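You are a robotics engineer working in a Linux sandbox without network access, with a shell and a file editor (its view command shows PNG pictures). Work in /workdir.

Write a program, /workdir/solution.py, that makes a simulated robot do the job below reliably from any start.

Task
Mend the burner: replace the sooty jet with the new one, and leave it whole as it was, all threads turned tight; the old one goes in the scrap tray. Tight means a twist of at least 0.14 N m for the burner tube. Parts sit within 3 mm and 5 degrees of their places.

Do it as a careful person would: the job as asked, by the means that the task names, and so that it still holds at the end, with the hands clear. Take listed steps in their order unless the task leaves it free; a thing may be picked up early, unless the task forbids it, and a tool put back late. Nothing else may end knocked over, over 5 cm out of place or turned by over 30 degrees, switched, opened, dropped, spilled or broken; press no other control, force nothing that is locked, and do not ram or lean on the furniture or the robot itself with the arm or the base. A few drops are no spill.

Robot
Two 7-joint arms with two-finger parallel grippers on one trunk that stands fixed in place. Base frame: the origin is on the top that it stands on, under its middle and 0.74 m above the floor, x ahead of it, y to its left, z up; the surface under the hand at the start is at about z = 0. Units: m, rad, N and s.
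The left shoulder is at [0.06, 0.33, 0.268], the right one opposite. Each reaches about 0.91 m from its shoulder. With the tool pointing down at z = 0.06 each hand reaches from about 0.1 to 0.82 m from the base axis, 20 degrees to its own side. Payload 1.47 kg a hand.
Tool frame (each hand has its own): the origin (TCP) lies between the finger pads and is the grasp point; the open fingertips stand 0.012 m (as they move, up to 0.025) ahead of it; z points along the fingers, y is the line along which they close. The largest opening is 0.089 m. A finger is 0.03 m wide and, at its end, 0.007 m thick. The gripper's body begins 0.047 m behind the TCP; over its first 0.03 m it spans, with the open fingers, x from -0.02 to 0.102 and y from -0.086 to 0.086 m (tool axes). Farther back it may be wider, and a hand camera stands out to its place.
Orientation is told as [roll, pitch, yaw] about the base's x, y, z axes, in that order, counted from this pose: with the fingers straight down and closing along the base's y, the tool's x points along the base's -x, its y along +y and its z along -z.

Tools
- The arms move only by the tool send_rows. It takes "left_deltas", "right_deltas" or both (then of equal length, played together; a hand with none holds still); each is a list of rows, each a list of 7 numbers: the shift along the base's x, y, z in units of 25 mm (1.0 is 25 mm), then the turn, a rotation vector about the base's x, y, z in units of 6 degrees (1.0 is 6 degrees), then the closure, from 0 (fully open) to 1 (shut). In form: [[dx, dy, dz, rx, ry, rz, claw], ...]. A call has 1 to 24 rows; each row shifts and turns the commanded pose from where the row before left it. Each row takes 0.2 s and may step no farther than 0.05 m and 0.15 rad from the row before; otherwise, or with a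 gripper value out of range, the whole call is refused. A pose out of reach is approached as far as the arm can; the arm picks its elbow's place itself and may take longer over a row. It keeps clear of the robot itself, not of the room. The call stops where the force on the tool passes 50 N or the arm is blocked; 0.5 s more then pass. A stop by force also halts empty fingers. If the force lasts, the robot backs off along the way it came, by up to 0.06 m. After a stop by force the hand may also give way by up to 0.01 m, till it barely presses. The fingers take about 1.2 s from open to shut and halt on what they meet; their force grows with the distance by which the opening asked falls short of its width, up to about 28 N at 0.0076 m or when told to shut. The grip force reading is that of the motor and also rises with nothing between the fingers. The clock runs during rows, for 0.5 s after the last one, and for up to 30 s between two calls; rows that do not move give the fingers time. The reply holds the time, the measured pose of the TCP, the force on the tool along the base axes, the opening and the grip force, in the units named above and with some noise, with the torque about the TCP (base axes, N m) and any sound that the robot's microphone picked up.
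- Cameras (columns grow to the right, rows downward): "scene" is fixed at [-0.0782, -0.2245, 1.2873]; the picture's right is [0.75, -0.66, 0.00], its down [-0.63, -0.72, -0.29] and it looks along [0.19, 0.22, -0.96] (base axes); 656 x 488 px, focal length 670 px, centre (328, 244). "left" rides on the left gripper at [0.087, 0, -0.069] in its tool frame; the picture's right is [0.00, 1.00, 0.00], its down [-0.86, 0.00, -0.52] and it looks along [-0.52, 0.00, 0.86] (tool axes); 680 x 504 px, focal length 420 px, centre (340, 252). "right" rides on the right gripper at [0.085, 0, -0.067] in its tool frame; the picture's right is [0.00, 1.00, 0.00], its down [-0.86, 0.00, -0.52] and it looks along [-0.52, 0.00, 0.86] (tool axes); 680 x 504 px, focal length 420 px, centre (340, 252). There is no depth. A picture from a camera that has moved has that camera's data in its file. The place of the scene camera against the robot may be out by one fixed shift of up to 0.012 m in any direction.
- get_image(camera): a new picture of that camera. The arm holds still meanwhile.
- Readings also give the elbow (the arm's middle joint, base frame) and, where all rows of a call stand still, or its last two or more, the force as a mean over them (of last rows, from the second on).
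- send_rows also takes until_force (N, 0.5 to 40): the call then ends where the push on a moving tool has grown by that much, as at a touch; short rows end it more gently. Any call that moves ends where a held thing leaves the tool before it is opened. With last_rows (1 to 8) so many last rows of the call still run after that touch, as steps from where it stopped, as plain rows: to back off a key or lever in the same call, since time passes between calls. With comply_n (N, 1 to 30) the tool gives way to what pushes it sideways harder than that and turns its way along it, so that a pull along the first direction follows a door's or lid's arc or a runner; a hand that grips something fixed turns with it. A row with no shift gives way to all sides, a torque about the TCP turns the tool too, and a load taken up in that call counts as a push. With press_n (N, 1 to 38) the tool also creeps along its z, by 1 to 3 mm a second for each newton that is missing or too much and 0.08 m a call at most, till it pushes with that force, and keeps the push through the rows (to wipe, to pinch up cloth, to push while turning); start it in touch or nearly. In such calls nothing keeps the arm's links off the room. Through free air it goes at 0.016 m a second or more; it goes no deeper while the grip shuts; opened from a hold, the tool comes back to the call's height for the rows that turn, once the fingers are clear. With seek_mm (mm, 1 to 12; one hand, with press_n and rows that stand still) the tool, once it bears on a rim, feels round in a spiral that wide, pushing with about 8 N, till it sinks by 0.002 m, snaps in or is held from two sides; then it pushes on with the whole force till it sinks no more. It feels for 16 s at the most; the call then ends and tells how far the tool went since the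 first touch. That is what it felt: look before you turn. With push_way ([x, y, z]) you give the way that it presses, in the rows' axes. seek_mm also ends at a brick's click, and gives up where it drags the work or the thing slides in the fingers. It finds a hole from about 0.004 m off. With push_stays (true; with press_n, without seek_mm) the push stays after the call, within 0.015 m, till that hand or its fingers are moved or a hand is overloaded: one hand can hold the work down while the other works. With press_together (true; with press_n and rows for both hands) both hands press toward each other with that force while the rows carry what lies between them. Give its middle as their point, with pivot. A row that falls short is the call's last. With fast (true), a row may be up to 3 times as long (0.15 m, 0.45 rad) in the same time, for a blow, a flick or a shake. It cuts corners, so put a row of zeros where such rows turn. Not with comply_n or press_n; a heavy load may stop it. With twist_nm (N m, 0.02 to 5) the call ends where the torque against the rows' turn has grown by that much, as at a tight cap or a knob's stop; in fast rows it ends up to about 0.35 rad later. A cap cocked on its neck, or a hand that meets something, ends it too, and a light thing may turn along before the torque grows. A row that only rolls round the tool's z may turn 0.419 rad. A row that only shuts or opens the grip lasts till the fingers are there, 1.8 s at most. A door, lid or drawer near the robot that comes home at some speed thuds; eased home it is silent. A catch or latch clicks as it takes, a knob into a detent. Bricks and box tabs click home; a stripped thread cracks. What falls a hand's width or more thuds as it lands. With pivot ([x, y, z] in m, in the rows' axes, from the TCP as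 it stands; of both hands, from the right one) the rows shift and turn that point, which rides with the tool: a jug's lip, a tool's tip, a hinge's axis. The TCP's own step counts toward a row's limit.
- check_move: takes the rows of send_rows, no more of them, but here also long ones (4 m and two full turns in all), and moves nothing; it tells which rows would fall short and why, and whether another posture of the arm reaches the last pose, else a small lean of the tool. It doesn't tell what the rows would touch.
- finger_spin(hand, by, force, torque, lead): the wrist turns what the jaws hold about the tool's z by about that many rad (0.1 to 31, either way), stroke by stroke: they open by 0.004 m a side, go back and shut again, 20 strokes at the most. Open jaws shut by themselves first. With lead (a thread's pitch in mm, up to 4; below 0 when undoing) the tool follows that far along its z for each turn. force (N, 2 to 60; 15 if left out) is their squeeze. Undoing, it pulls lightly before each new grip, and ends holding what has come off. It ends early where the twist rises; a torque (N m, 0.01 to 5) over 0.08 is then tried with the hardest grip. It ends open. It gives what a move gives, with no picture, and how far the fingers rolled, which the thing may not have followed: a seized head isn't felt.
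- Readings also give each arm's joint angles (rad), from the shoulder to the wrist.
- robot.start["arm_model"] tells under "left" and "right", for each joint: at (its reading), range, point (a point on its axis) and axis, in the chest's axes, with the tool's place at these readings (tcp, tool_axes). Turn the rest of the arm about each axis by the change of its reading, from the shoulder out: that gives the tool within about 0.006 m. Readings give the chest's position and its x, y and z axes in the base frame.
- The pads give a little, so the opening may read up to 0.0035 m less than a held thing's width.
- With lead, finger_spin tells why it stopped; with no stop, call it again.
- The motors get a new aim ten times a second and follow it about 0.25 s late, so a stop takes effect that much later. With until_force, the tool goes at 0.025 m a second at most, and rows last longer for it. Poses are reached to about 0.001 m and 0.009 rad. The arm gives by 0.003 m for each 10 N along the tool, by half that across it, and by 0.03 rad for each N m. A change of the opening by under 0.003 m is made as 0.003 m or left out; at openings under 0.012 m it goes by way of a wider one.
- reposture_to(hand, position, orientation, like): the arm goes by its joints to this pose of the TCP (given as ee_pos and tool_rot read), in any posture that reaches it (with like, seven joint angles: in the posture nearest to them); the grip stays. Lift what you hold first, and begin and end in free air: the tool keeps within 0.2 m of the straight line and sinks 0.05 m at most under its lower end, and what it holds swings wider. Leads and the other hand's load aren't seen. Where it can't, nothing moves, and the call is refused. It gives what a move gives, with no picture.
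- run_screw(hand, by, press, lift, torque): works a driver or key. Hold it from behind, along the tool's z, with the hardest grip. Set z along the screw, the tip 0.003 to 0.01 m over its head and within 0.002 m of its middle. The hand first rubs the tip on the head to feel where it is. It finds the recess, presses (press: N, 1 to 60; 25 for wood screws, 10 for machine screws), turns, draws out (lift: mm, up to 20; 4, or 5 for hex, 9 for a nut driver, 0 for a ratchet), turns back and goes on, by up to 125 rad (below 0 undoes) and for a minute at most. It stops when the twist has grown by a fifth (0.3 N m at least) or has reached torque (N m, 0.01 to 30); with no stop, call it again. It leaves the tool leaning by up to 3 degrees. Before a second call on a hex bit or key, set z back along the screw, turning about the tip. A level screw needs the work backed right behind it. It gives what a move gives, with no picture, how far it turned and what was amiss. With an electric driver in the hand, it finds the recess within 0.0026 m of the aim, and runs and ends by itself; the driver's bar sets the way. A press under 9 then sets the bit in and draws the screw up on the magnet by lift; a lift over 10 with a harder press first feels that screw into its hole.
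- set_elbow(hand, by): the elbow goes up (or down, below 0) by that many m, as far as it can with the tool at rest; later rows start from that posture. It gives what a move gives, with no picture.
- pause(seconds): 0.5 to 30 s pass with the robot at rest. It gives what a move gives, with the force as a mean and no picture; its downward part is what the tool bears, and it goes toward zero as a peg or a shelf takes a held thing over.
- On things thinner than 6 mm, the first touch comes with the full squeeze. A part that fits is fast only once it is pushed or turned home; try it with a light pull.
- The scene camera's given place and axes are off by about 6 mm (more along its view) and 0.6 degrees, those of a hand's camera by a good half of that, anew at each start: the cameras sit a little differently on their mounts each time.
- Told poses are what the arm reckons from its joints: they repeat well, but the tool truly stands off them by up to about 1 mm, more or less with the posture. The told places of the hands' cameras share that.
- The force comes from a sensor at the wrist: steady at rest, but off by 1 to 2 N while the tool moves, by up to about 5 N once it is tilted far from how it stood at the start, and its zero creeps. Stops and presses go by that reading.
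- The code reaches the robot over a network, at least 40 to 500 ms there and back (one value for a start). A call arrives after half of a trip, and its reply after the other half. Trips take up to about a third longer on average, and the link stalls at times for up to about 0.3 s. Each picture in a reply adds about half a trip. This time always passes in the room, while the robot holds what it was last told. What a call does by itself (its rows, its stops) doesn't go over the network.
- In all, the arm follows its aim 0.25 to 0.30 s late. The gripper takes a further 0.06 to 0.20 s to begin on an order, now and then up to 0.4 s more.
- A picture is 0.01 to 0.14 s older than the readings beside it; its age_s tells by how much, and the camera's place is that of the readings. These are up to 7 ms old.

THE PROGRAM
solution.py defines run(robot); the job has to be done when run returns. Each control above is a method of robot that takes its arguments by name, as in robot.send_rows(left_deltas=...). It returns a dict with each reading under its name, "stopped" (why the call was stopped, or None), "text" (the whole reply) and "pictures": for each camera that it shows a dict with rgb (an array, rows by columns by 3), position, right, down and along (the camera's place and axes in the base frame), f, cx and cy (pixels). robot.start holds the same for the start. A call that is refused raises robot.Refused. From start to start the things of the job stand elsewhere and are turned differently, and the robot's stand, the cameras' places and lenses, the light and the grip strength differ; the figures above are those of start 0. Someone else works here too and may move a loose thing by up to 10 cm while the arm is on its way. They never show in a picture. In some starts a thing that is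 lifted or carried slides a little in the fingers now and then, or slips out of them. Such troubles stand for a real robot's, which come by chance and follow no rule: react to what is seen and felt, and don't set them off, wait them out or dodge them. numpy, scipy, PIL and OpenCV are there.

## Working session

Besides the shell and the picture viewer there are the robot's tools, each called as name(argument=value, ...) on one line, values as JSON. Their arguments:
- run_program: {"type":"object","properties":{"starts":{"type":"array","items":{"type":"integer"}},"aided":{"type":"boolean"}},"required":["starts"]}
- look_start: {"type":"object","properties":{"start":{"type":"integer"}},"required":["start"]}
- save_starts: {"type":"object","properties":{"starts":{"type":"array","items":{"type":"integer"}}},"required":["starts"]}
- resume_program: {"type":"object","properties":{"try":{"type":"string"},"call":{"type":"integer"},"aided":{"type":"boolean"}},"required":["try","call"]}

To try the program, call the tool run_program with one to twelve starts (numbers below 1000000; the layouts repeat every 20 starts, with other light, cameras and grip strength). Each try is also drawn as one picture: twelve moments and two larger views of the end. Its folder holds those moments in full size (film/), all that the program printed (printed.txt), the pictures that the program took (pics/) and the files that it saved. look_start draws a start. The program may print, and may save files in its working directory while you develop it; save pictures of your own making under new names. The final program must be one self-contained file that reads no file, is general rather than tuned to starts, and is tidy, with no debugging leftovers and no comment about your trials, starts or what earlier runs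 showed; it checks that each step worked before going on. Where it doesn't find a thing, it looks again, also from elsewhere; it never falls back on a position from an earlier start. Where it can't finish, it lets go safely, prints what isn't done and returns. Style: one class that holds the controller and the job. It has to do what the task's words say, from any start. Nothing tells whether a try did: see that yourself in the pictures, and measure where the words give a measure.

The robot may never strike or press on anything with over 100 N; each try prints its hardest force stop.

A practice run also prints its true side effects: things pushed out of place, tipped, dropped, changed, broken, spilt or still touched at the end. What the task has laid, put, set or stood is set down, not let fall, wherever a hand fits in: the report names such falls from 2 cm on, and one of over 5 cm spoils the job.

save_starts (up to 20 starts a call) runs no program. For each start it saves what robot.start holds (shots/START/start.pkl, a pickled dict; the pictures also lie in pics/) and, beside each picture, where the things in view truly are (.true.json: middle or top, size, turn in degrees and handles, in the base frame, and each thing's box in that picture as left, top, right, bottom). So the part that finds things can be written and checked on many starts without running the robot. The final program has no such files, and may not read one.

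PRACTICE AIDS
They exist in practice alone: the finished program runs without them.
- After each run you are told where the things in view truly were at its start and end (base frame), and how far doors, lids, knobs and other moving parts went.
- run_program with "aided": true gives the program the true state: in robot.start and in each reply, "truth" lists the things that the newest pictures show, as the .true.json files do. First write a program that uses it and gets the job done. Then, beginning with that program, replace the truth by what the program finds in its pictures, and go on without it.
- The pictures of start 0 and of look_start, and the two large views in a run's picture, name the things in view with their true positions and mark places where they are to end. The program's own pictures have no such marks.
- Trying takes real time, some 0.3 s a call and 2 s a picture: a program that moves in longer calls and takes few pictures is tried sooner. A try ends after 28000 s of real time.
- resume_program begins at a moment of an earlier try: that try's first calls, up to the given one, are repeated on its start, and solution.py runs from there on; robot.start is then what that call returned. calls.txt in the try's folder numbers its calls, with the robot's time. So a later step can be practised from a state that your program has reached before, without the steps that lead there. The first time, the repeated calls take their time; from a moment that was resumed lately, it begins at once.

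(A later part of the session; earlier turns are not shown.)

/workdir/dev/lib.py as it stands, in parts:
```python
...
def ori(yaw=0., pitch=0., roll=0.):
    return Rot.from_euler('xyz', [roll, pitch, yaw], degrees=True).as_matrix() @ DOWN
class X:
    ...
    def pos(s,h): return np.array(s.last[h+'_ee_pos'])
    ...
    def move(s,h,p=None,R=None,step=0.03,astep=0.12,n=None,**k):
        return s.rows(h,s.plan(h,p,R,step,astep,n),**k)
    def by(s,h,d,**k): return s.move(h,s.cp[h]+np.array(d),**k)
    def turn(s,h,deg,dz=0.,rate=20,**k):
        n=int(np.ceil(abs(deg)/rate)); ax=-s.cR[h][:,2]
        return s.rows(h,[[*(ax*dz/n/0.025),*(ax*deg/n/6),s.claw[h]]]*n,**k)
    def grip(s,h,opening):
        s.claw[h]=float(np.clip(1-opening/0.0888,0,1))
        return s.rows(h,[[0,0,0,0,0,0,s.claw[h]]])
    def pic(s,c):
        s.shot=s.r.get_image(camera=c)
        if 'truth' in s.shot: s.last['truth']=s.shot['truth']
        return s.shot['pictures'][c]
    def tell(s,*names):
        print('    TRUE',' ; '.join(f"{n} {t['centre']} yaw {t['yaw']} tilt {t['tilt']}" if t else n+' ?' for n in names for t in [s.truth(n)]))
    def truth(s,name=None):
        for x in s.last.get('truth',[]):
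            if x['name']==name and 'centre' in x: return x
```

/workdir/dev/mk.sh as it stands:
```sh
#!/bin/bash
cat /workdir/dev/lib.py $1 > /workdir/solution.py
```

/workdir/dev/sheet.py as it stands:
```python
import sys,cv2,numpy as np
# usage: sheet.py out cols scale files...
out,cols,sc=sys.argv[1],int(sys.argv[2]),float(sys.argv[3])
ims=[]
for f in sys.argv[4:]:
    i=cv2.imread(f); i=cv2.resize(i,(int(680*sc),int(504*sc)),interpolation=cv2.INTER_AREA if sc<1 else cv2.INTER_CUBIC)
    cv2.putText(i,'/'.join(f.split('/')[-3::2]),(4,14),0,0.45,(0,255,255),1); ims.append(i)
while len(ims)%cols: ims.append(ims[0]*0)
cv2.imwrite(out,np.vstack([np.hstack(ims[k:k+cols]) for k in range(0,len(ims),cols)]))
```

```bash
cd /workdir; d=$(ls -d runs/* | tail -1); cut -c1-200 $d/printed.txt;  python3 dev/sheet.py dev/a.png 2 1 $(ls $d/pics/*right.png | tail -6)
```

```text
[rows] t=91.3 r p=[284.5  44.9 201. ] r=[ 0.1 -0.3  9.9] F=[0.0, 0.1, -1.1] T=[-0.02, -0.02, -0.01] op=28.3 gf=28.0 
[rows] t=94.9 r p=[149.7  -0.5 199.5] r=[ -0.2   0.  -89.9] F=[0.1, 0.2, -1.0] T=[-0.03, 0.0, 0.0] op=28.3 gf=27.4 
[rows] t=96.4 r p=[149.5   0.   85.4] r=[  0.    0.1 -89.8] F=[-0.1, 0.3, -0.8] T=[-0.06, -0.03, 0.0] op=28.3 gf=28.0 
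[rows] t=98.0 r p=[149.8  -0.4  76.8] r=[ -0.1   0.  -89.8] F=[-0.2, 0.1, 0.5] T=[-0.05, 0.0, 0.0] op=28.3 gf=28.3 stopped in row 5 (right hand): the force on the tool changed by as much as was asked;
[rows] t=99.2 r p=[149.8  -0.4  76.7] r=[ -0.1   0.  -89.8] F=[0.2, 0.2, 0.0] T=[-0.03, 0.02, 0.0] op=45.6 gf=0.0 
[rows] t=100.5 r p=[149.4   0.1 156.8] r=[  0.    0.2 -89.8] F=[0.0, 0.2, -0.3] T=[-0.03, -0.01, 0.0] op=45.6 gf=0.0 
    TRUE burner tube [0.15, 0.0, 0.04] yaw 62.0 tilt 0
[rows] t=104.1 r p=[284.6  44.6 140.3] r=[ 0.1  0.3 -0.1] F=[-0.1, 0.6, -0.1] T=[-0.08, -0.02, 0.0] op=45.6 gf=0.0 
    TRUE sooty jet [0.284, 0.044, 0.081] yaw -62.0 tilt 0 ; bench burner [0.284, 0.044, 0.038] yaw -62.0 tilt 0
[rows] t=107.7 r p=[284.1  44.7 130.3] r=[  0.1  -0.1 -90. ] F=[0.0, 0.3, 0.1] T=[-0.05, -0.01, 0.0] op=45.6 gf=0.1 
[rows] t=109.1 r p=[284.   44.7 130.2] r=[  0.1  -0.1 -90.1] F=[0.0, 0.4, 0.1] T=[-0.06, -0.01, 0.0] op=25.6 gf=0.0 
[rows] t=110.8 r p=[283.9  44.8 106. ] r=[   0.1    0.  -122.1] F=[-0.1, 0.4, -0.1] T=[-0.05, -0.03, 0.0] op=25.6 gf=0.1 
[rows] t=112.3 r p=[284.1  44.6 106. ] r=[   0.2    0.  -122.2] F=[1.0, -0.4, -0.1] T=[-0.04, -0.02, 0.0] op=13.7 gf=28.2 
    TRUE sooty jet [0.284, 0.044, 0.081] yaw -62.0 tilt 1 ; bench burner [0.284, 0.044, 0.038] yaw -62.0 tilt 0
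[rows] t=113.4 r p=[284.1  44.7 106. ] r=[   0.2    0.  -118.4] F=[0.2, 0.2, 0.0] T=[-0.06, -0.04, -0.03] op=13.7 gf=28.1 
    TRUE sooty jet [0.284, 0.044, 0.081] yaw -58.0 tilt 1 ; bench burner [0.284, 0.044, 0.038] yaw -62.0 tilt 0
[rows] t=114.2 r p=[284.1  44.6 106. ] r=[   0.2    0.  -114.1] F=[-0.4, 0.3, 0.0] T=[-0.05, -0.05, -0.01] op=13.7 gf=27.8 
    TRUE sooty jet [0.284, 0.044, 0.081] yaw -53.0 tilt 1 ; bench burner [0.284, 0.044, 0.038] yaw -62.0 tilt 0
[rows] t=115.0 r p=[284.1  44.6 106. ] r=[   0.2    0.  -110.3] F=[-0.3, 0.3, 0.1] T=[-0.02, -0.01, -0.02] op=13.7 gf=27.7 
    TRUE sooty jet [0.284, 0.044, 0.081] yaw -50.0 tilt 1 ; bench burner [0.284, 0.044, 0.038] yaw -62.0 tilt 0
[rows] t=115.9 r p=[284.1  44.6 106. ] r=[   0.2    0.  -106.4] F=[-0.3, 0.2, -0.1] T=[-0.01, -0.01, -0.02] op=13.7 gf=28.3 
    TRUE sooty jet [0.284, 0.044, 0.081] yaw -46.0 tilt 1 ; bench burner [0.284, 0.044, 0.038] yaw -62.0 tilt 0
[rows] t=116.7 r p=[284.1  44.6 106. ] r=[   0.2    0.  -102.2] F=[0.1, 0.2, 0.0] T=[-0.02, 0.02, -0.03] op=13.7 gf=27.6 
    TRUE sooty jet [0.284, 0.044, 0.081] yaw -42.0 tilt 1 ; bench burner [0.284, 0.044, 0.038] yaw -62.0 tilt 0
[rows] t=117.6 r p=[284.   44.6 106. ] r=[  0.2   0.  -98.4] F=[0.3, 0.2, 0.2] T=[-0.04, 0.01, -0.01] op=13.7 gf=27.4 
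    TRUE sooty jet [0.284, 0.044, 0.081] yaw -38.0 tilt 1 ; bench burner [0.284, 0.044, 0.038] yaw -62.0 tilt 0
[rows] t=118.4 r p=[284.   44.6 106. ] r=[  0.2   0.  -94.1] F=[0.2, 0.3, 0.0] T=[-0.05, -0.01, -0.02] op=13.7 gf=28.1 
    TRUE sooty jet [0.284, 0.044, 0.081] yaw -34.0 tilt 1 ; bench burner [0.284, 0.044, 0.038] yaw -62.0 tilt 0
[rows] t=119.3 r p=[284.   44.6 106. ] r=[  0.2   0.  -90.3] F=[0.3, 0.0, 0.2] T=[-0.02, 0.01, 0.0] op=13.7 gf=28.0 
    TRUE sooty jet [0.284, 0.044, 0.081] yaw -30.0 tilt 1 ; bench burner [0.284, 0.044, 0.038] yaw -62.0 tilt 0
[rows] t=121.7 r p=[284.1  44.3 106. ] r=[ 0.   0.  -2.2] F=[0.1, -0.4, 0.1] T=[-0.04, 0.01, 0.02] op=13.7 gf=27.6 
    TRUE sooty jet [0.284, 0.044, 0.081] yaw 58.0 tilt 0 ; bench burner [0.284, 0.044, 0.038] yaw -62.0 tilt 0
[rows] t=129.0 r p=[284.2  44.4 105.8] r=[ 0.1  0.3 -2.2] F=[0.2, -0.4, 0.2] T=[-0.06, 0.0, 0.02] op=13.7 gf=28.4 
    TRUE sooty jet [0.284, 0.044, 0.081] yaw 179.0 tilt 0 ; bench burner [0.284, 0.044, 0.038] yaw -62.0 tilt 0
[rows] t=130.6 r p=[284.3  44.4 105.8] r=[ 0.   0.4 -2.3] F=[-0.5, -0.4, -2.0] T=[-0.06, 0.04, 0.0] op=13.7 gf=27.4 
[rows] t=132.2 r p=[284.3  44.5 105.8] r=[ 0.1  0.3 -2.3] F=[0.2, 0.1, -0.2] T=[-0.02, 0.02, 0.01] op=13.7 gf=27.9 
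[rows] t=140.4 r p=[284.5  44.5 105.8] r=[ 0.1  0.1 -2.1] F=[0.4, 0.1, 0.0] T=[-0.01, -0.02, -0.01] op=13.7 gf=28.0 
    TRUE sooty jet [0.284, 0.044, 0.081] yaw -61.0 tilt 0 ; bench burner [0.284, 0.044, 0.038] yaw -62.0 tilt 0
[rows] t=142.1 r p=[284.   44.  105.9] r=[ 0.1  0.1 -2.2] F=[0.1, 0.2, -2.0] T=[0.0, -0.02, 0.01] op=13.7 gf=28.1 
[rows] t=142.9 r p=[284.4  44.5 105.9] r=[ 0.   0.2 -2.2] F=[-1.2, -1.4, -0.2] T=[-0.06, 0.02, 0.0] op=13.7 gf=27.8 
[rows] t=150.9 r p=[283.8  44.5 106.3] r=[ 0.   0.2 -2. ] F=[-0.8, -2.0, 1.0] T=[-0.08, 0.04, -0.02] op=13.7 gf=27.6 
    TRUE sooty jet [0.284, 0.044, 0.081] yaw 59.0 tilt 0 ; bench burner [0.284, 0.044, 0.038] yaw -62.0 tilt 0
[rows] t=152.5 r p=[283.8  44.4 106.3] r=[ 0.1  0.2 -2. ] F=[-0.6, -0.8, -2.1] T=[-0.01, 0.02, 0.0] op=13.7 gf=28.2 
[rows] t=153.3 r p=[284.2  45.  106.3] r=[ 0.2  0.1 -2.1] F=[0.1, -0.1, -0.2] T=[-0.02, 0.0, 0.0] op=13.7 gf=27.8 
[rows] t=161.5 r p=[284.2  45.2 106.3] r=[ 0.2 -0.2 -2. ] F=[1.6, -0.4, 0.0] T=[0.01, -0.07, 0.01] op=13.7 gf=27.8 
    TRUE sooty jet [0.284, 0.045, 0.081] yaw 179.0 tilt 1 ; bench burner [0.284, 0.045, 0.038] yaw -61.0 tilt 0
[rows] t=163.1 r p=[283.8  44.6 106.3] r=[ 0.2  0.  -2.2] F=[0.3, 0.0, -2.2] T=[0.01, -0.03, 0.01] op=13.7 gf=28.4 
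[rows] t=164.0 r p=[283.8  44.6 106.3] r=[ 0.2 -0.1 -2.2] F=[0.0, -0.3, -0.1] T=[-0.01, 0.0, 0.0] op=13.7 gf=27.8 
[rows] t=172.5 r p=[283.3  44.8 105.9] r=[ 0.2  0.1 -1.9] F=[-2.0, 1.6, 0.3] T=[0.04, 0.03, 0.03] op=13.9 gf=27.8 
    TRUE sooty jet [0.284, 0.044, 0.081] yaw -61.0 tilt 1 ; bench burner [0.284, 0.044, 0.038] yaw -61.0 tilt 0
[rows] t=173.4 r p=[283.5  44.5 105.9] r=[ 0.3  0.2 -2.1] F=[-1.5, 2.3, 0.0] T=[0.08, -0.01, 0.01] op=13.9 gf=27.4 
[rows] t=174.2 r p=[284.4  43.6 106.1] r=[ 0.1  0.2 -2.3] F=[-0.2, 0.0, -4.3] T=[0.01, -0.04, 0.0] op=13.9 gf=27.8 
[rows] t=175.9 r p=[284.3  44.3 106.8] r=[ 0.1  0.1 -2.3] F=[0.0, 0.1, -0.8] T=[0.0, -0.01, 0.01] op=13.9 gf=27.8 
[rows] t=176.7 r p=[284.3  44.2 106. ] r=[ 0.2  0.1 -2.3] F=[-0.1, 0.0, -0.5] T=[-0.01, 0.01, 0.01] op=13.9 gf=28.2 
[rows] t=184.7 r p=[284.2  44.  106. ] r=[-0.2  0.1 -2. ] F=[0.2, -3.4, 1.2] T=[-0.11, 0.0, -0.02] op=13.9 gf=28.0 
    TRUE sooty jet [0.285, 0.043, 0.081] yaw 59.0 tilt 2 ; bench burner [0.285, 0.043, 0.038] yaw -61.0 tilt 0
[rows] t=185.5 r p=[284.2  44.1 106. ] r=[-0.2  0.2 -1.9] F=[0.7, -2.9, 0.0] T=[-0.08, -0.03, -0.02] op=13.9 gf=28.0 
[rows] t=186.3 r p=[283.2  44.9 106.3] r=[ 0.   0.2 -2.1] F=[0.0, -0.1, -5.3] T=[0.02, -0.01, 0.0] op=13.9 gf=27.9 
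[rows] t=187.3 r p=[284.5  45.2 106.2] r=[ 0.2  0.1 -2.2] F=[0.7, 1.4, 0.0] T=[0.04, -0.07, 0.0] op=13.9 gf=28.0 
[rows] t=188.2 r p=[284.5  45.2 106.1] r=[ 0.3  0.  -2.2] F=[1.5, 2.0, 0.0] T=[0.06, -0.05, 0.0] op=13.9 gf=27.7 
[rows] t=195.6 r p=[283.6  45.5 106.1] r=[ 0.2  0.  -2.1] F=[1.0, 2.9, -0.1] T=[0.03, -0.02, 0.01] op=13.7 gf=27.8 
    TRUE sooty jet [0.283, 0.045, 0.082] yaw 179.0 tilt 2 ; bench burner [0.283, 0.045, 0.038] yaw -58.0 tilt 0
[rows] t=196.4 r p=[283.5  45.4 106. ] r=[ 0.2  0.2 -1.9] F=[-0.6, 2.8, 0.1] T=[0.06, -0.03, 0.0] op=13.7 gf=27.8 
[rows] t=197.2 r p=[284.   43.3 106.5] r=[ 0.   0.2 -2.1] F=[0.1, -0.1, -4.1] T=[0.01, -0.01, 0.0] op=13.7 gf=28.0 
[rows] t=198.9 r p=[284.5  43.7 106.5] r=[ 0.1  0.1 -2.1] F=[-0.8, 0.5, -0.3] T=[0.01, 0.0, 0.0] op=13.7 gf=27.8 
[rows] t=200.5 r p=[283.8  44.5 106.2] r=[ 0.   0.  -2.2] F=[1.3, -1.4, 0.0] T=[-0.09, -0.11, 0.0] op=13.7 gf=28.1 
[rows] t=208.7 r p=[282.6  44.8 105.8] r=[ 0.2  0.3 -2.2] F=[-3.1, -0.1, 0.3] T=[0.06, 0.1, -0.02] op=13.9 gf=27.8 
    TRUE sooty jet [0.283, 0.044, 0.081] yaw -61.0 tilt 3 ; bench burner [0.283, 0.044, 0.038] yaw -58.0 tilt 0
[rows] t=209.5 r p=[282.6  44.8 105.8] r=[ 0.2  0.2 -2.2] F=[-3.1, 0.3, 0.1] T=[0.03, 0.06, 0.0] op=13.9 gf=27.5 
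[rows] t=210.3 r p=[283.9  44.2 106.2] r=[ 0.2  0.  -2.3] F=[0.2, 0.1, -5.4] T=[0.01, 0.02, 0.0] op=13.9 gf=27.6 
[rows] t=212.0 r p=[283.6  44.4 107. ] r=[ 0.3  0.  -2.3] F=[0.1, -0.1, -0.6] T=[0.02, 0.01, 0.01] op=13.9 gf=28.1 
[rows] t=212.8 r p=[283.4  44.6 106.1] r=[ 0.3  0.  -2.3] F=[-0.3, -0.2, 0.0] T=[0.04, 0.0, 0.01] op=13.9 gf=28.1 
[rows] t=221.2 r p=[283.8  44.4 106.2] r=[-0.1  0.1 -2. ] F=[-1.6, -2.7, 1.6] T=[-0.04, 0.02, -0.02] op=13.7 gf=28.3 
    TRUE sooty jet [0.284, 0.044, 0.081] yaw 60.0 tilt 2 ; bench burner [0.284, 0.044, 0.038] yaw -58.0 tilt 0
[rows] t=222.8 r p=[283.7  44.4 106.2] r=[-0.1  0.1 -2.2] F=[-0.7, -0.8, -1.9] T=[0.0, 0.03, 0.01] op=13.7 gf=27.7 
[rows] t=223.7 r p=[284.2  44.9 106.2] r=[ 0.   0.1 -2.3] F=[-0.2, -0.3, 0.0] T=[-0.02, 0.03, 0.0] op=13.7 gf=28.3 
[rows] t=232.1 r p=[284.6  44.9 105.6] r=[-0.1  0.  -2. ] F=[0.2, 0.3, 0.2] T=[0.02, -0.06, 0.03] op=13.7 gf=27.8 
    TRUE sooty jet [0.285, 0.044, 0.081] yaw 180.0 tilt 2 ; bench burner [0.285, 0.045, 0.038] yaw -58.0 tilt 0
[rows] t=232.9 r p=[284.2  44.2 105.7] r=[-0.1  0.  -2.2] F=[0.8, 1.4, 0.2] T=[0.04, -0.08, 0.01] op=13.7 gf=27.7 
[rows] t=233.8 r p=[284.7  44.4 106.4] r=[-0.2  0.1 -2.2] F=[-0.2, 0.1, -3.4] T=[0.0, -0.04, 0.0] op=13.7 gf=27.3 
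[rows] t=234.6 r p=[284.6  44.3 105.9] r=[-0.1  0.1 -2.2] F=[-0.3, 0.0, 0.1] T=[0.02, -0.03, 0.0] op=13.7 gf=27.4 
[rows] t=235.5 r p=[284.3  44.5 105.9] r=[-0.1  0.1 -2.2] F=[-1.0, -1.0, 0.0] T=[0.0, 0.0, 0.01] op=13.7 gf=27.7 
[rows] t=243.0 r p=[284.   44.9 106.3] r=[ 0.1  0.2 -2. ] F=[-0.3, -0.2, 0.4] T=[0.03, -0.06, 0.01] op=13.9 gf=27.6 
    TRUE sooty jet [0.284, 0.044, 0.081] yaw -60.0 tilt 1 ; bench burner [0.284, 0.044, 0.038] yaw -58.0 tilt 0
[rows] t=244.7 r p=[283.3  44.2 106.4] r=[ 0.1  0.2 -2.1] F=[0.1, 0.1, -2.3] T=[0.07, -0.05, 0.01] op=13.9 gf=28.0 
[rows] t=245.5 r p=[283.5  44.4 106.5] r=[ 0.   0.2 -2.1] F=[-1.8, -2.3, 0.3] T=[-0.05, 0.01, 0.0] op=13.9 gf=28.1 
[rows] t=253.7 r p=[283.1  44.2 105.8] r=[ 0.1  0.2 -1.9] F=[-3.6, -0.4, 1.9] T=[-0.06, 0.08, -0.02] op=13.7 gf=28.2 
    TRUE sooty jet [0.284, 0.044, 0.081] yaw 60.0 tilt 1 ; bench burner [0.284, 0.044, 0.038] yaw -58.0 tilt 0
[rows] t=254.5 r p=[283.1  44.1 105.8] r=[ 0.2  0.1 -1.8] F=[-2.8, 1.1, 0.1] T=[-0.01, 0.07, 0.0] op=13.7 gf=28.0 
[rows] t=255.4 r p=[283.4  43.7 105.9] r=[ 0.1  0.  -2.2] F=[-0.6, 0.2, -5.3] T=[-0.02, -0.08, 0.01] op=13.7 gf=28.2 
[rows] t=257.0 r p=[284.2  44.  105.9] r=[ 0.1 -0.1 -2.2] F=[-0.4, -0.2, -0.6] T=[-0.02, -0.04, 0.01] op=13.7 gf=27.9 
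[rows] t=257.8 r p=[284.4  44.4 105.9] r=[ 0.2 -0.1 -2.2] F=[-0.4, 0.1, -1.1] T=[-0.01, -0.06, 0.0] op=13.7 gf=27.5 
[rows] t=259.1 r p=[284.3  44.  106.2] r=[ 0.2 -0.1 -2.2] F=[0.0, 0.1, -6.0] T=[0.01, -0.01, 0.0] op=13.7 gf=27.5 stopped in row 3 (right hand): the force on the tool changed by as much as was asked; 
    TRUE sooty jet [0.285, 0.044, 0.082] yaw 60.0 tilt 2 ; bench burner [0.285, 0.043, 0.038] yaw -58.0 tilt 0
```

View /workdir/dev/a.png

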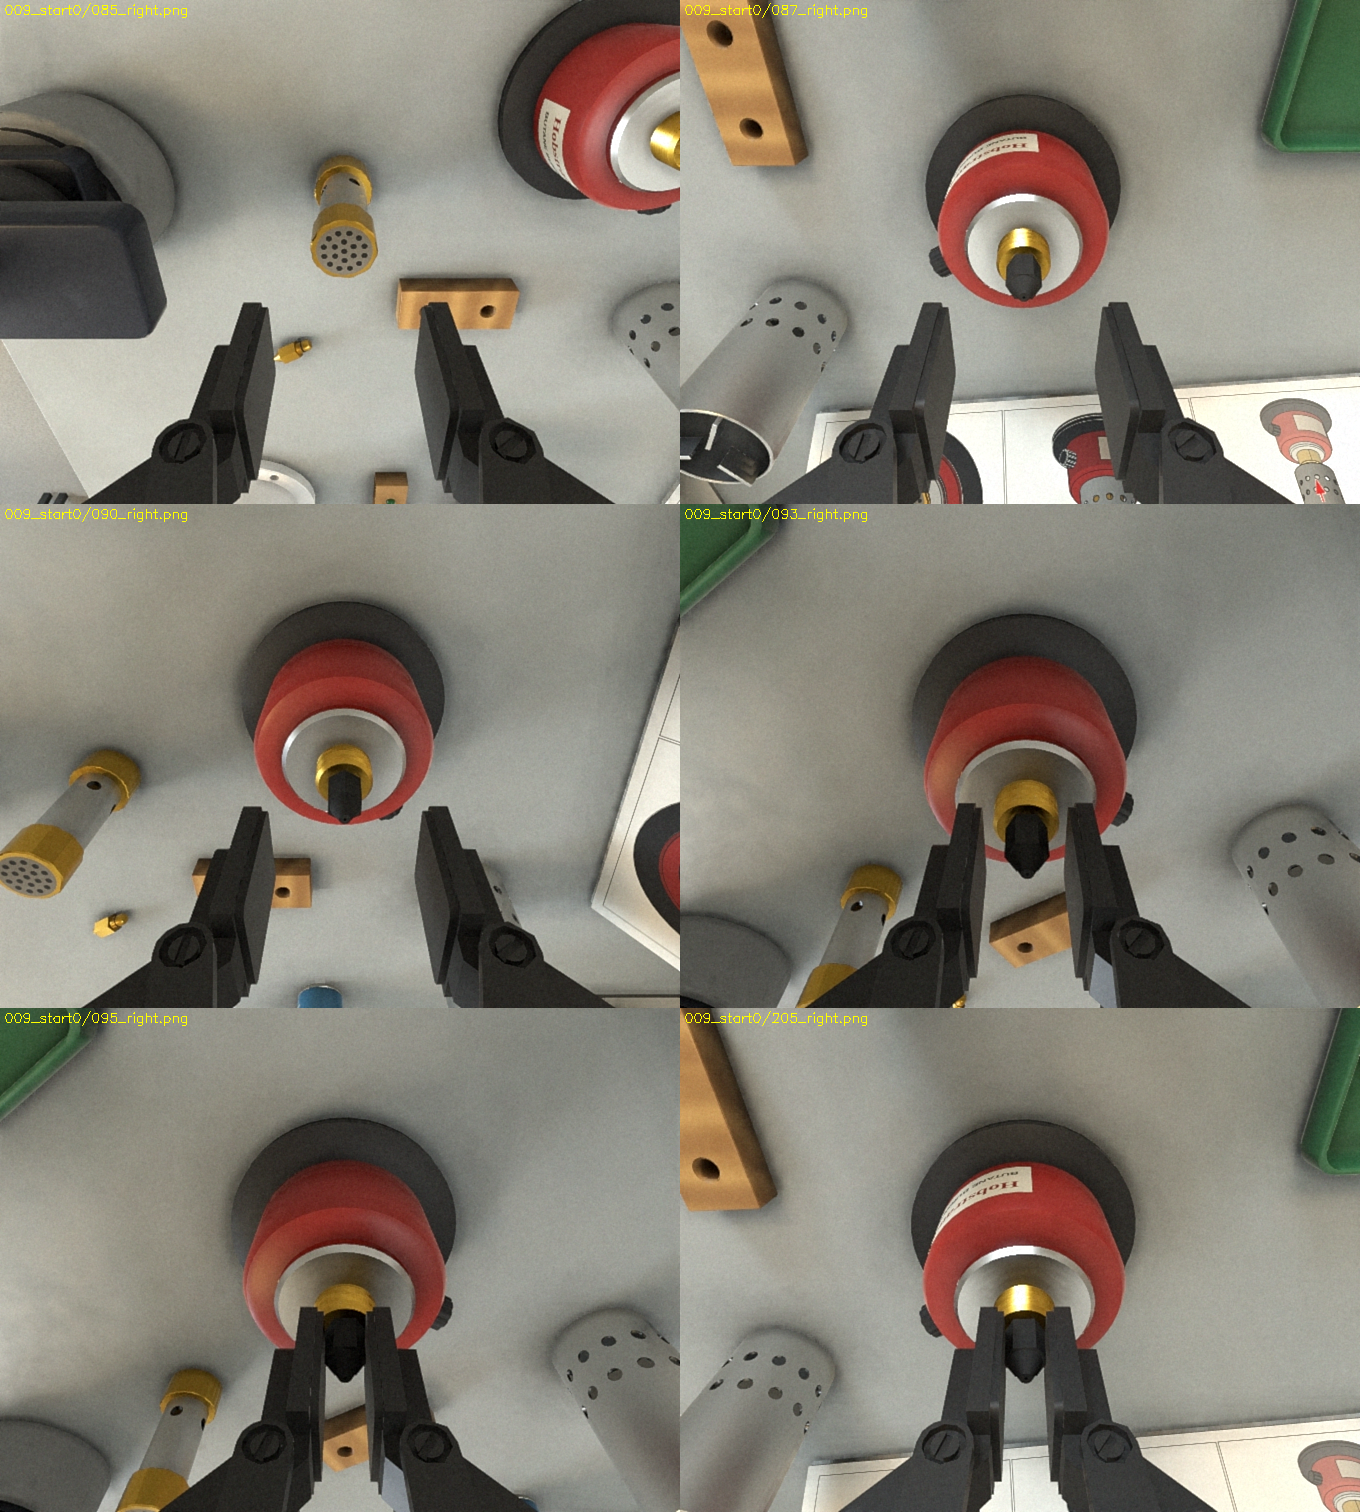

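```bash
cd /workdir; grep -n "112.3\|110.8" runs/009_start0/calls.txt; cat > dev/e7.py <<'E'
def run(robot):
    x=X(robot)
    h='right'
    for i in range(10):
        x.by(h,[0,0,0.001],n=1); x.tell('sooty jet','bench burner')
    x.by(h,[0,0,0.01],n=3); x.tell('sooty jet','bench burner')
    x.pic(h)
E
dev/mk.sh dev/e7.py
```

```text
72:72 110.8 s send_rows
73:73 110.8 s get_image
74:74 112.3 s send_rows
```

resume_program(try="runs/009_start0", call=74, aided=true)

```text
start 0: the program ran to its end; ended at 123 s after 12 calls; force stops 0; side effects: bn jet old is still touched; picture: runs/010_start0/film.png
truly, at the start (base frame, m): wind shield middle [0.285, 0.045, 0.109], turned -90.0 degrees; new jet middle [0.113, -0.131, 0.006], turned -45.0 degrees; burner tube middle [0.285, 0.045, 0.104], turned -90.0 degrees; scrap tray top [0.215, 0.205, 0.004], turned -90.0 degrees; bench burner middle [0.285, 0.045, 0.038], turned -90.0 degrees; burner leaflet middle [0.538, 0.105, 0.133], turned -84.0 degrees; small gas can middle [0.265, -0.235, 0.07], turned -90.0 degrees; scrap tray middle [0.215, 0.205, 0.009], turned -90.0 degrees
truly, at the end (base frame, m): wind shield middle [0.369, -0.1, 0.051], turned -90.0 degrees; new jet middle [0.113, -0.131, 0.006], turned -45.0 degrees; burner tube middle [0.15, 0.0, 0.04], turned 63.0 degrees; sooty jet middle [0.284, 0.044, 0.101], turned -62.0 degrees; scrap tray top [0.215, 0.205, 0.004], turned -90.0 degrees; bench burner middle [0.285, 0.044, 0.058], turned -62.0 degrees; scrap tray middle [0.215, 0.205, 0.009], turned -90.0 degrees; burner leaflet middle [0.538, 0.105, 0.133], turned -84.0 degrees; small gas can middle [0.265, -0.235, 0.07], turned -90.0 degrees
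[rows] t=113.6 r p=[283.6  44.6 111.8] r=[   0.2    0.  -122.3] F=[0.4, 0.7, -2.8] T=[0.0, -0.02, 0.0] op=13.7 gf=27.7 
    TRUE sooty jet ? ; bench burner [0.284, 0.043, 0.038] yaw -62.0 tilt 0
[rows] t=114.4 r p=[284.2  44.8 113.1] r=[   0.2    0.  -122.3] F=[0.0, 0.2, -3.9] T=[-0.02, -0.01, 0.0] op=13.7 gf=28.0 
    TRUE sooty jet ? ; bench burner [0.285, 0.044, 0.039] yaw -62.0 tilt 0
[rows] t=115.3 r p=[284.2  44.7 114. ] r=[   0.2    0.  -122.3] F=[0.0, 0.2, -6.5] T=[-0.03, -0.01, 0.0] op=13.7 gf=27.9 
    TRUE sooty jet ? ; bench burner [0.284, 0.044, 0.04] yaw -62.0 tilt 0
[rows] t=116.1 r p=[284.4  44.7 115. ] r=[   0.2    0.  -122.3] F=[0.1, 0.2, -6.4] T=[-0.02, 0.01, 0.0] op=13.7 gf=27.6 
    TRUE sooty jet ? ; bench burner [0.284, 0.044, 0.041] yaw -62.0 tilt 0
[rows] t=117.0 r p=[284.1  44.6 116.1] r=[   0.2    0.  -122.3] F=[0.0, 0.5, -6.4] T=[-0.06, 0.0, 0.0] op=13.7 gf=27.8 
    TRUE sooty jet ? ; bench burner [0.284, 0.044, 0.042] yaw -62.0 tilt 0
[rows] t=117.8 r p=[284.1  44.3 117.2] r=[   0.2    0.  -122.3] F=[0.0, 0.4, -6.4] T=[-0.05, 0.0, 0.0] op=13.7 gf=27.4 
    TRUE sooty jet ? ; bench burner [0.284, 0.043, 0.043] yaw -62.0 tilt 0
[rows] t=118.7 r p=[283.8  44.4 118.3] r=[   0.2    0.  -122.3] F=[-0.1, 0.3, -6.5] T=[-0.04, -0.02, 0.0] op=13.7 gf=28.0 
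    TRUE sooty jet ? ; bench burner [0.284, 0.043, 0.044] yaw -62.0 tilt 0
[rows] t=119.5 r p=[284.7  45.  119.5] r=[   0.2    0.  -122.3] F=[0.3, 0.3, -6.7] T=[-0.04, 0.03, 0.0] op=13.7 gf=26.9 
    TRUE sooty jet ? ; bench burner [0.285, 0.044, 0.045] yaw -62.0 tilt 0
[rows] t=120.3 r p=[284.4  44.8 120.1] r=[   0.2    0.  -122.3] F=[0.1, 0.3, -6.6] T=[-0.04, 0.01, 0.0] op=13.7 gf=28.2 
    TRUE sooty jet ? ; bench burner [0.285, 0.044, 0.046] yaw -62.0 tilt 0
[rows] t=121.2 r p=[284.4  44.9 121.4] r=[   0.2    0.  -122.3] F=[0.0, 0.3, -6.5] T=[-0.05, -0.01, 0.0] op=13.7 gf=27.5 
    TRUE sooty jet ? ; bench burner [0.285, 0.044, 0.047] yaw -62.0 tilt 0
[rows] t=123.2 r p=[284.5  44.6 131.3] r=[   0.2    0.  -122.3] F=[0.1, 0.3, -6.3] T=[-0.05, 0.01, 0.01] op=13.7 gf=27.8 
    TRUE sooty jet ? ; bench burner [0.285, 0.044, 0.058] yaw -62.0 tilt 0
```

```bash
cd /workdir; cat > dev/kin.py <<'E'
import numpy as np,pickle
from scipy.spatial.transform import Rotation as Rot
from scipy.optimize import least_squares
np.set_printoptions(suppress=True,precision=3,linewidth=200)
D=pickle.load(open('/workdir/shots/0/start.pkl','rb'))
AM=D['arm_model']; CH=np.array([0,0,0.268])
def fk(h,q,pts=False):
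    m=AM[h]; R=np.eye(3); t=np.zeros(3); P=[]
    for i in range(7):
        p=np.array(m['point'][i]); a=np.array(m['axis'][i]); a=a/np.linalg.norm(a)
        P.append(R@p+t+CH)
        Ri=Rot.from_rotvec(a*(q[i]-m['at'][i])).as_matrix()
        t=t+R@(p-Ri@p); R=R@Ri
    out=(R@np.array(m['tcp'])+t+CH, R@np.array(m['tool_axes']).T)
    return out+(np.array(P),) if pts else out
def frame(az,elev,cam_up):
    # hand comes from azimuth az, elev degrees above the horizontal
    a,e=np.radians([az,elev]); u=np.array([np.cos(a),np.sin(a),0]); Z=np.array([0,0,1.])
    z=-(u*np.cos(e)+Z*np.sin(e)); x=(-u*np.sin(e)+Z*np.cos(e))*(1 if cam_up else -1)
    return np.column_stack([x,np.cross(z,x),z])
def ik(h,p,R,q0):
    lo,hi=np.array(AM[h]['range']).T
    def f(q):
        a,b=fk(h,q); return np.r_[(a-p)*10,Rot.from_matrix(b@R.T).as_rotvec(),0.01*(q[2]),0.003*(q-q0)]
    r=least_squares(f,np.clip(q0,lo+1e-3,hi-1e-3),bounds=(lo,hi)); return r.x,np.linalg.norm(r.fun[:6])
if __name__=='__main__':
    for B in ([0.235,0.045],[0.235,0.145],[0.335,0.045],[0.335,0.145]):
        print('B',B)
        for h,az,el,up,z,q0 in [('left',90,42,0,.082,[.3,-.3,0,2.2,.5,1.5,2.2]),('left',105,42,0,.082,[.3,-.3,0,2.2,.5,1.5,2.2]),('left',170,42,0,.082,[1.2,-.3,0,2.2,-.5,1.5,-2.2]),
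            ('right',-125,0,1,.1,[1,0,0,2.6,0,2.2,0]),('right',-125,25,1,.1,[1,0,0,2.6,0,2.2,0]),('right',-90,0,1,.1,[1,0,0,2.6,0,2.2,0]),('left',95,0,1,.1,[0,0,0,2.6,0,2.2,0]),('left',95,25,1,.1,[0,0,0,2.6,0,2.2,0])]:
            q,e=ik(h,np.r_[B,z],frame(az,el,up),np.array(q0,float)); P=fk(h,q,True)[2]
            print('  ',h,az,el,up,'q',q,'err %.3f'%e,'wrist',P[5],'elbow',P[3])
E
python3 dev/kin.py
cat > dev/ov.py <<'E'
import cv2,json,numpy as np
def load(f):
    c=json.load(open(f.replace('.png','.json'))); c={k:np.array(v) for k,v in c.items()}; c['rgb']=cv2.imread(f)[...,::-1].copy(); return c
def proj(c,P):
    d=np.asarray(P)-c['position']; z=d@c['along']; return np.stack([c['cx']+c['f']*(d@c['right'])/z,c['cy']+c['f']*(d@c['down'])/z],-1)
def ray(c,u,v): return c['along']+(u-c['cx'])/c['f']*c['right']+(v-c['cy'])/c['f']*c['down']
def onz(c,u,v,z): r=ray(c,u,v); return c['position']+r*(z-c['position'][2])/r[2]
def tri(obs):
    A=np.zeros((3,3));b=np.zeros(3)
    for c,u,v in obs:
        r=ray(c,u,v); r=r/np.linalg.norm(r); M=np.eye(3)-np.outer(r,r); A+=M;b+=M@c['position']
    return np.linalg.solve(A,b)
def crop(c,ctr,half,sc,circles=(),at=None):
    u,v=proj(c,ctr); u0,v0=int(u-half),int(v-half)
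    M=np.array([[sc,0,-(u0)*sc+sc/2-.5],[0,sc,-(v0)*sc+sc/2-.5]],float)
    im=cv2.warpAffine(c['rgb'][...,::-1],M,(2*half*sc,2*half*sc),flags=cv2.INTER_CUBIC)
    for r,z in circles:
        t=np.linspace(0,2*np.pi,60); p=proj(c,np.c_[at[0]+r*np.cos(t),at[1]+r*np.sin(t),z+0*t])
        for q in p@M[:,:2].T+M[:,2]: cv2.circle(im,tuple(int(round(a)) for a in q),1,(0,255,0),-1)
    return im
E
python3 - <<'E'
import sys; sys.path.insert(0,'/workdir/dev')
from ov import *
a=load('/workdir/runs/009_start0/pics/087_right.png'); b=load('/workdir/runs/005_start0/pics/019_right.png')
j=load('/workdir/runs/004_start0/pics/016_right.png'); j2=load('/workdir/runs/009_start0/pics/093_right.png')
cv2.imwrite('/workdir/dev/a.png',np.vstack([np.hstack([crop(a,[.284,.044,.04],120,3),crop(b,[.285,.045,.085],120,3)]),np.hstack([crop(j,[.113,-.131,.006],60,6),crop(j2,[.284,.044,.078],60,6)])]))
E
```

```text
B [0.235, 0.045]
   left 90 42 0 q [ 0.759 -0.276  0.071  2.95   1.926  0.583  0.615] err 0.000 wrist [0.191 0.187 0.293] elbow [0.036 0.348 0.564]
   left 105 42 0 q [ 0.856 -0.304  0.131  2.954  2.434  0.421  0.468] err 0.000 wrist [0.166 0.169 0.298] elbow [0.03  0.354 0.563]
   left 170 42 0 q [ 1.365 -0.18   0.011  2.864 -1.491  0.767 -0.635] err 0.000 wrist [0.103 0.114 0.293] elbow [0.059 0.331 0.566]
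   right -125 0 1 q [-1.285  2.059  0.539  2.777  2.243  0.727  1.314] err 0.000 wrist [ 0.154 -0.199  0.081] elbow [ 0.153 -0.55   0.091]
   right -125 25 1 q [ 1.365  0.578 -0.016  2.901  0.352 -1.446  0.135] err 0.000 wrist [ 0.097 -0.17   0.136] elbow [ 0.103 -0.13   0.485]
   right -90 0 1 q [0.327 0.394 0.265 2.798 2.148 1.507 3.054] err 0.000 wrist [ 0.242 -0.202  0.176] elbow [ 0.206 -0.266  0.519]
   left 95 0 1 q [0.175 0.348 0.045 2.957 1.874 1.605 2.981] err 0.000 wrist [0.226 0.292 0.175] elbow [0.207 0.302 0.525]
   left 95 25 1 q [ 0.536 -0.269  0.086  3.061  2.105  0.948 -2.797] err 0.000 wrist [0.193 0.235 0.269] elbow [0.034 0.34  0.564]
B [0.235, 0.145]
   left 90 42 0 q [ 0.042 -0.575  0.286  3.159  1.44   0.953  0.708] err 0.002 wrist [0.186 0.29  0.29 ] elbow [-0.058  0.32   0.541]
   left 105 42 0 q [-0.093 -0.599  0.481  3.159  1.568  0.999  0.849] err 0.171 wrist [0.184 0.284 0.288] elbow [-0.064  0.294  0.536]
   left 170 42 0 q [ 1.895 -0.662 -0.638  3.159 -1.566  1.141 -0.759] err 0.076 wrist [0.095 0.202 0.289] elbow [0.136 0.459 0.525]
   right -125 0 1 q [-0.565  2.059  0.946  2.573  2.427  1.165  1.442] err 0.000 wrist [ 0.155 -0.1    0.09 ] elbow [ 0.289 -0.425  0.103]
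   right -125 25 1 q [ 1.483  0.593 -0.026  2.605  0.484 -1.177  0.043] err 0.000 wrist [ 0.091 -0.066  0.135] elbow [ 0.08  -0.124  0.482]
   right -90 0 1 q [0.434 0.509 0.447 2.572 2.4   1.352 3.054] err 0.000 wrist [ 0.242 -0.102  0.176] elbow [ 0.217 -0.232  0.501]
   left 95 0 1 q [-0.3    0.35  -0.053  2.94   1.309  1.55   2.994] err 0.000 wrist [0.225 0.392 0.175] elbow [0.202 0.377 0.525]
   left 95 25 1 q [-0.621 -0.457  0.619  3.159  1.526  1.404 -2.761] err 0.016 wrist [0.194 0.337 0.267] elbow [0.004 0.252 0.55 ]
B [0.335, 0.045]
   left 90 42 0 q [ 0.535 -0.026  0.021  2.697  1.644  0.686  0.654] err 0.000 wrist [0.289 0.188 0.292] elbow [0.098 0.306 0.562]
   left 105 42 0 q [ 0.637 -0.077  0.041  2.745  2.052  0.52   0.577] err 0.000 wrist [0.258 0.17  0.295] elbow [0.083 0.311 0.564]
   left 170 42 0 q [ 1.009 -0.058 -0.021  2.73  -1.847  0.597 -0.625] err 0.000 wrist [0.203 0.113 0.293] elbow [0.08  0.3   0.564]
   right -125 0 1 q [ 1.445  0.421 -0.43   2.81  -3.054  1.611 -2.966] err 0.000 wrist [ 0.183 -0.15   0.175] elbow [ 0.102 -0.171  0.516]
   right -125 25 1 q [ 0.916  0.57  -0.001  2.774 -0.042 -1.337 -0.009] err 0.000 wrist [ 0.188 -0.164  0.135] elbow [ 0.183 -0.17   0.486]
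   right -90 0 1 q [-0.64   0.914  1.026  2.512  1.74   0.831  3.054] err 0.001 wrist [ 0.341 -0.202  0.176] elbow [ 0.286 -0.442  0.425]
   left 95 0 1 q [-0.987  0.856  1.025  2.69   1.575  0.874  3.054] err 0.031 wrist [0.313 0.291 0.174] elbow [0.229 0.505 0.439]
   left 95 25 1 q [ 0.361  0.006  0.029  2.773  1.859  0.997 -2.756] err 0.000 wrist [0.29  0.236 0.268] elbow [0.11  0.309 0.561]
B [0.335, 0.145]
   left 90 42 0 q [ 0.195 -0.134 -0.011  2.815  1.334  0.849  0.622] err 0.000 wrist [0.291 0.287 0.293] elbow [0.073 0.328 0.565]
   left 105 42 0 q [ 0.285 -0.239  0.011  2.921  1.659  0.688  0.637] err 0.000 wrist [0.254 0.271 0.293] elbow [0.042 0.335 0.565]
   left 170 42 0 q [ 0.791 -0.31  -0.094  2.971 -2.167  0.495 -0.564] err 0.000 wrist [0.204 0.209 0.295] elbow [0.036 0.362 0.563]
   right -125 0 1 q [0.247 0.664 0.735 2.535 3.054 1.452 2.724] err 0.000 wrist [ 0.219 -0.075  0.17 ] elbow [ 0.256 -0.244  0.475]
   right -125 25 1 q [ 1.133  0.617 -0.012  2.51   0.161 -1.119  0.005] err 0.000 wrist [ 0.189 -0.065  0.135] elbow [ 0.151 -0.138  0.477]
   right -90 0 1 q [-0.114  0.792  0.815  2.322  2.064  0.996  3.054] err 0.000 wrist [ 0.342 -0.102  0.176] elbow [ 0.297 -0.319  0.448]
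   left 95 0 1 q [ 0.504  0.618 -0.692  2.666  1.569  1.994  3.054] err 0.081 wrist [0.311 0.394 0.164] elbow [0.254 0.261 0.483]
   left 95 25 1 q [-0.023 -0.045 -0.001  2.836  1.469  1.141 -2.755] err 0.000 wrist [0.29  0.336 0.268] elbow [0.099 0.331 0.563]
```

View /workdir/dev/a.png

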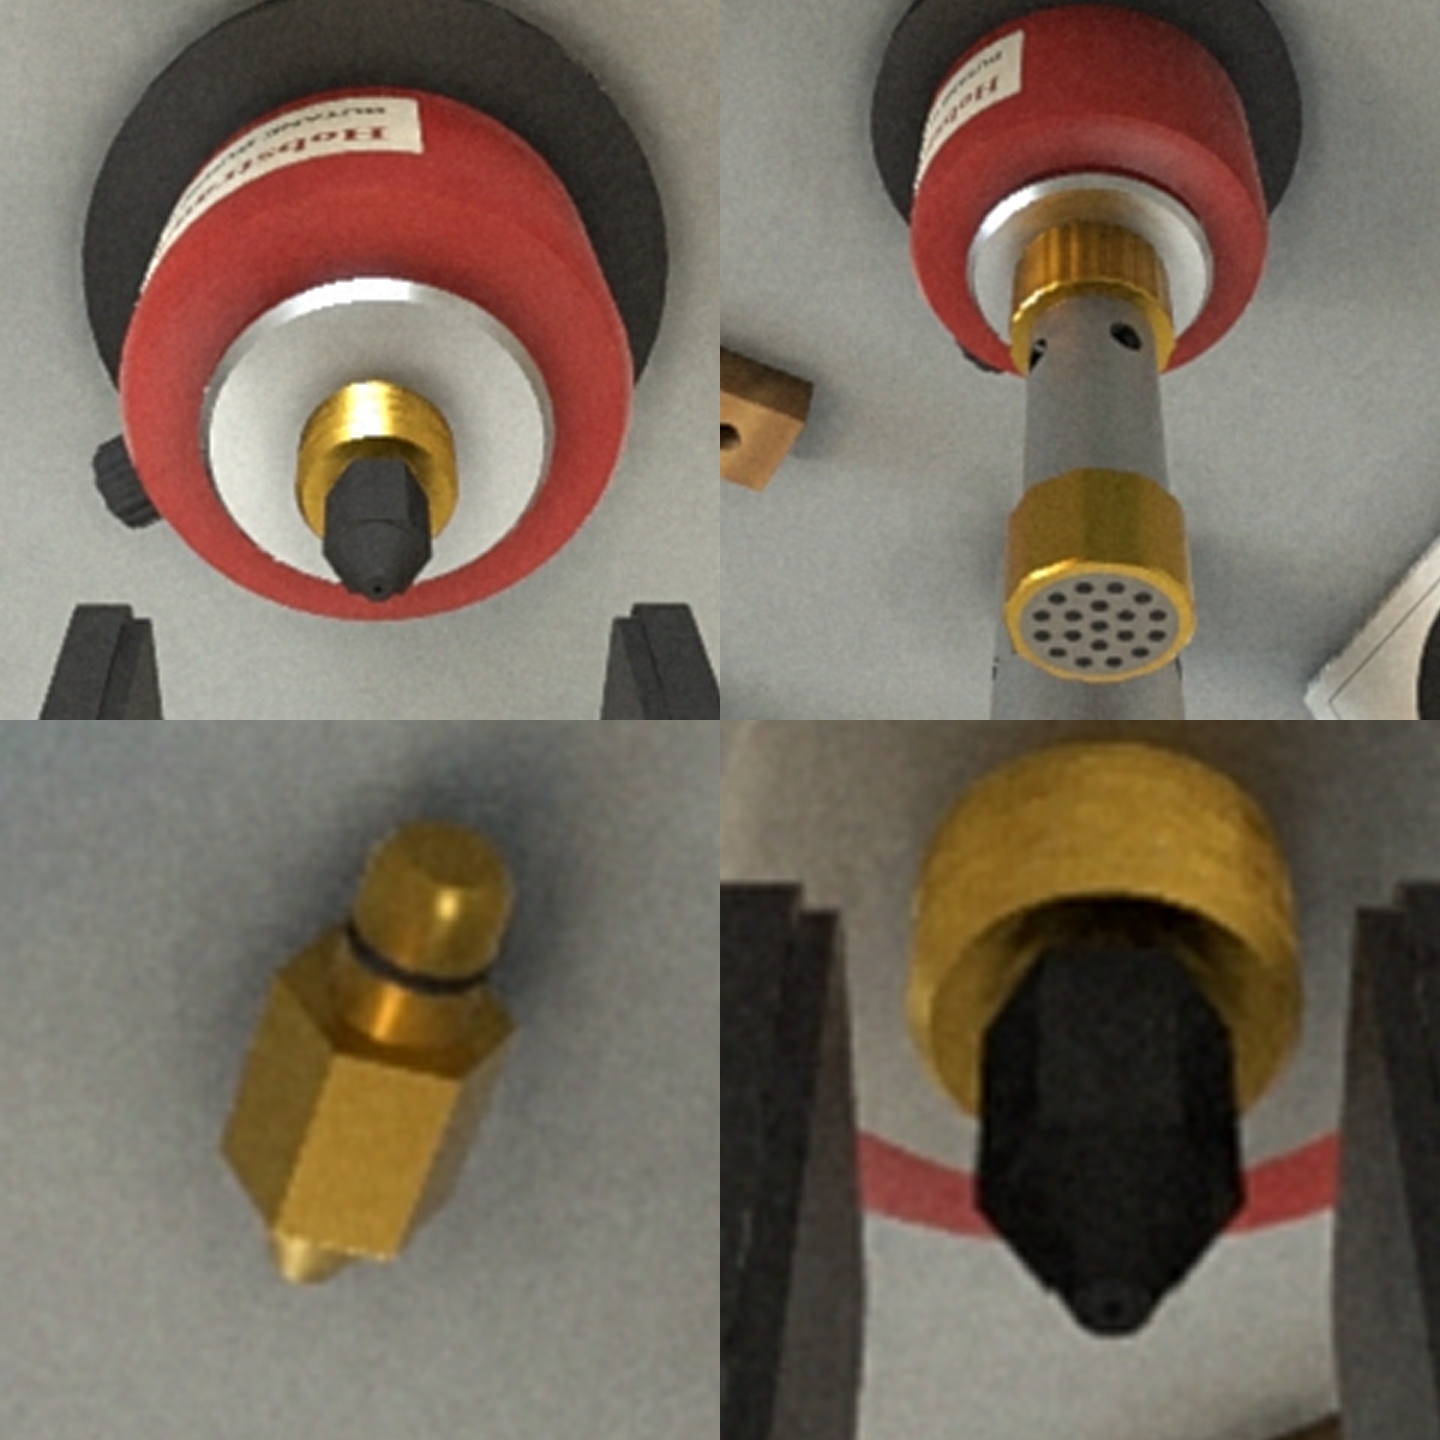

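```bash
cd /workdir; sed -n 58,74p runs/009_start0/calls.txt | tr '\n' ';'; cat >> dev/lib.py <<'E'
def frame(az,elev,cam_up):
    a,e=np.radians([az,elev]); u=np.array([np.cos(a),np.sin(a),0])
    z=-(u*np.cos(e)+Z*np.sin(e)); x=(-u*np.sin(e)+Z*np.cos(e))*(1 if cam_up else -1)
    return np.column_stack([x,np.cross(z,x),z])
E
cat > dev/e8.py <<'E'
def run(robot):
    x=X(robot); x.quiet=True
    h,g='right','left'
    x.pic(h)
    B=np.array(x.truth('bench burner')['centre'])*[1,1,0]
    x.grip(h,0.025)
    x.move(h,B+0.16*Z,ori(-90)); x.turn(h,-170)
    x.move(g,[0.30,0.25,0.25]); x.turn(g,270); x.grip(g,0.052)
    R=frame(90,45,False)
    tcp=lambda C:C-R@np.array([0.015,0,0.021])
    C=B+[0,0.008,0.058]
    x.quiet=False
    x.move(g,tcp(C+[0,0.05,0.06]),R); print(x.last['left_joint angles']); x.pic(g)
    x.move(g,tcp(C+[0,0,0.015]),R); x.pic(g)
    x.move(g,tcp(C+[0,0,-0.015]),R,step=0.003,until_force=4); x.pic(g); print('corner',x.pos(g)+R@[0.015,0,0.021])
    x.by(g,[0,0,-0.003]); x.tell('bench burner')
    x.move(h,B+0.104*Z,step=0.01,until_force=5); x.pic('scene')
    x.grip(h,0); x.pic(h); x.pic(g)
    x.quiet=True
    for i in range(14):
        x.by(h,[0,0,0.001],n=1); l=x.last; print(i,l['right_ee_pos'][2],l['right_wrist_force'],l['left_wrist_force'],x.truth('bench burner')['centre'][2],(x.truth('sooty jet') or {}).get('centre'))
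    x.by(h,[0,0,0.02],n=3); x.pic(g); x.tell('sooty jet','bench burner')
E
dev/mk.sh dev/e8.py
```

```text
58 87.8 s send_rows;59 89.6 s send_rows;60 91.3 s send_rows;61 94.9 s send_rows;62 96.4 s send_rows;63 98.0 s send_rows;64 99.2 s send_rows;65 100.5 s send_rows;66 100.6 s get_image;67 104.1 s send_rows;68 104.2 s get_image;69 107.7 s send_rows;70 107.8 s get_image;71 109.1 s send_rows;72 110.8 s send_rows;73 110.8 s get_image;74 112.3 s send_rows;
```

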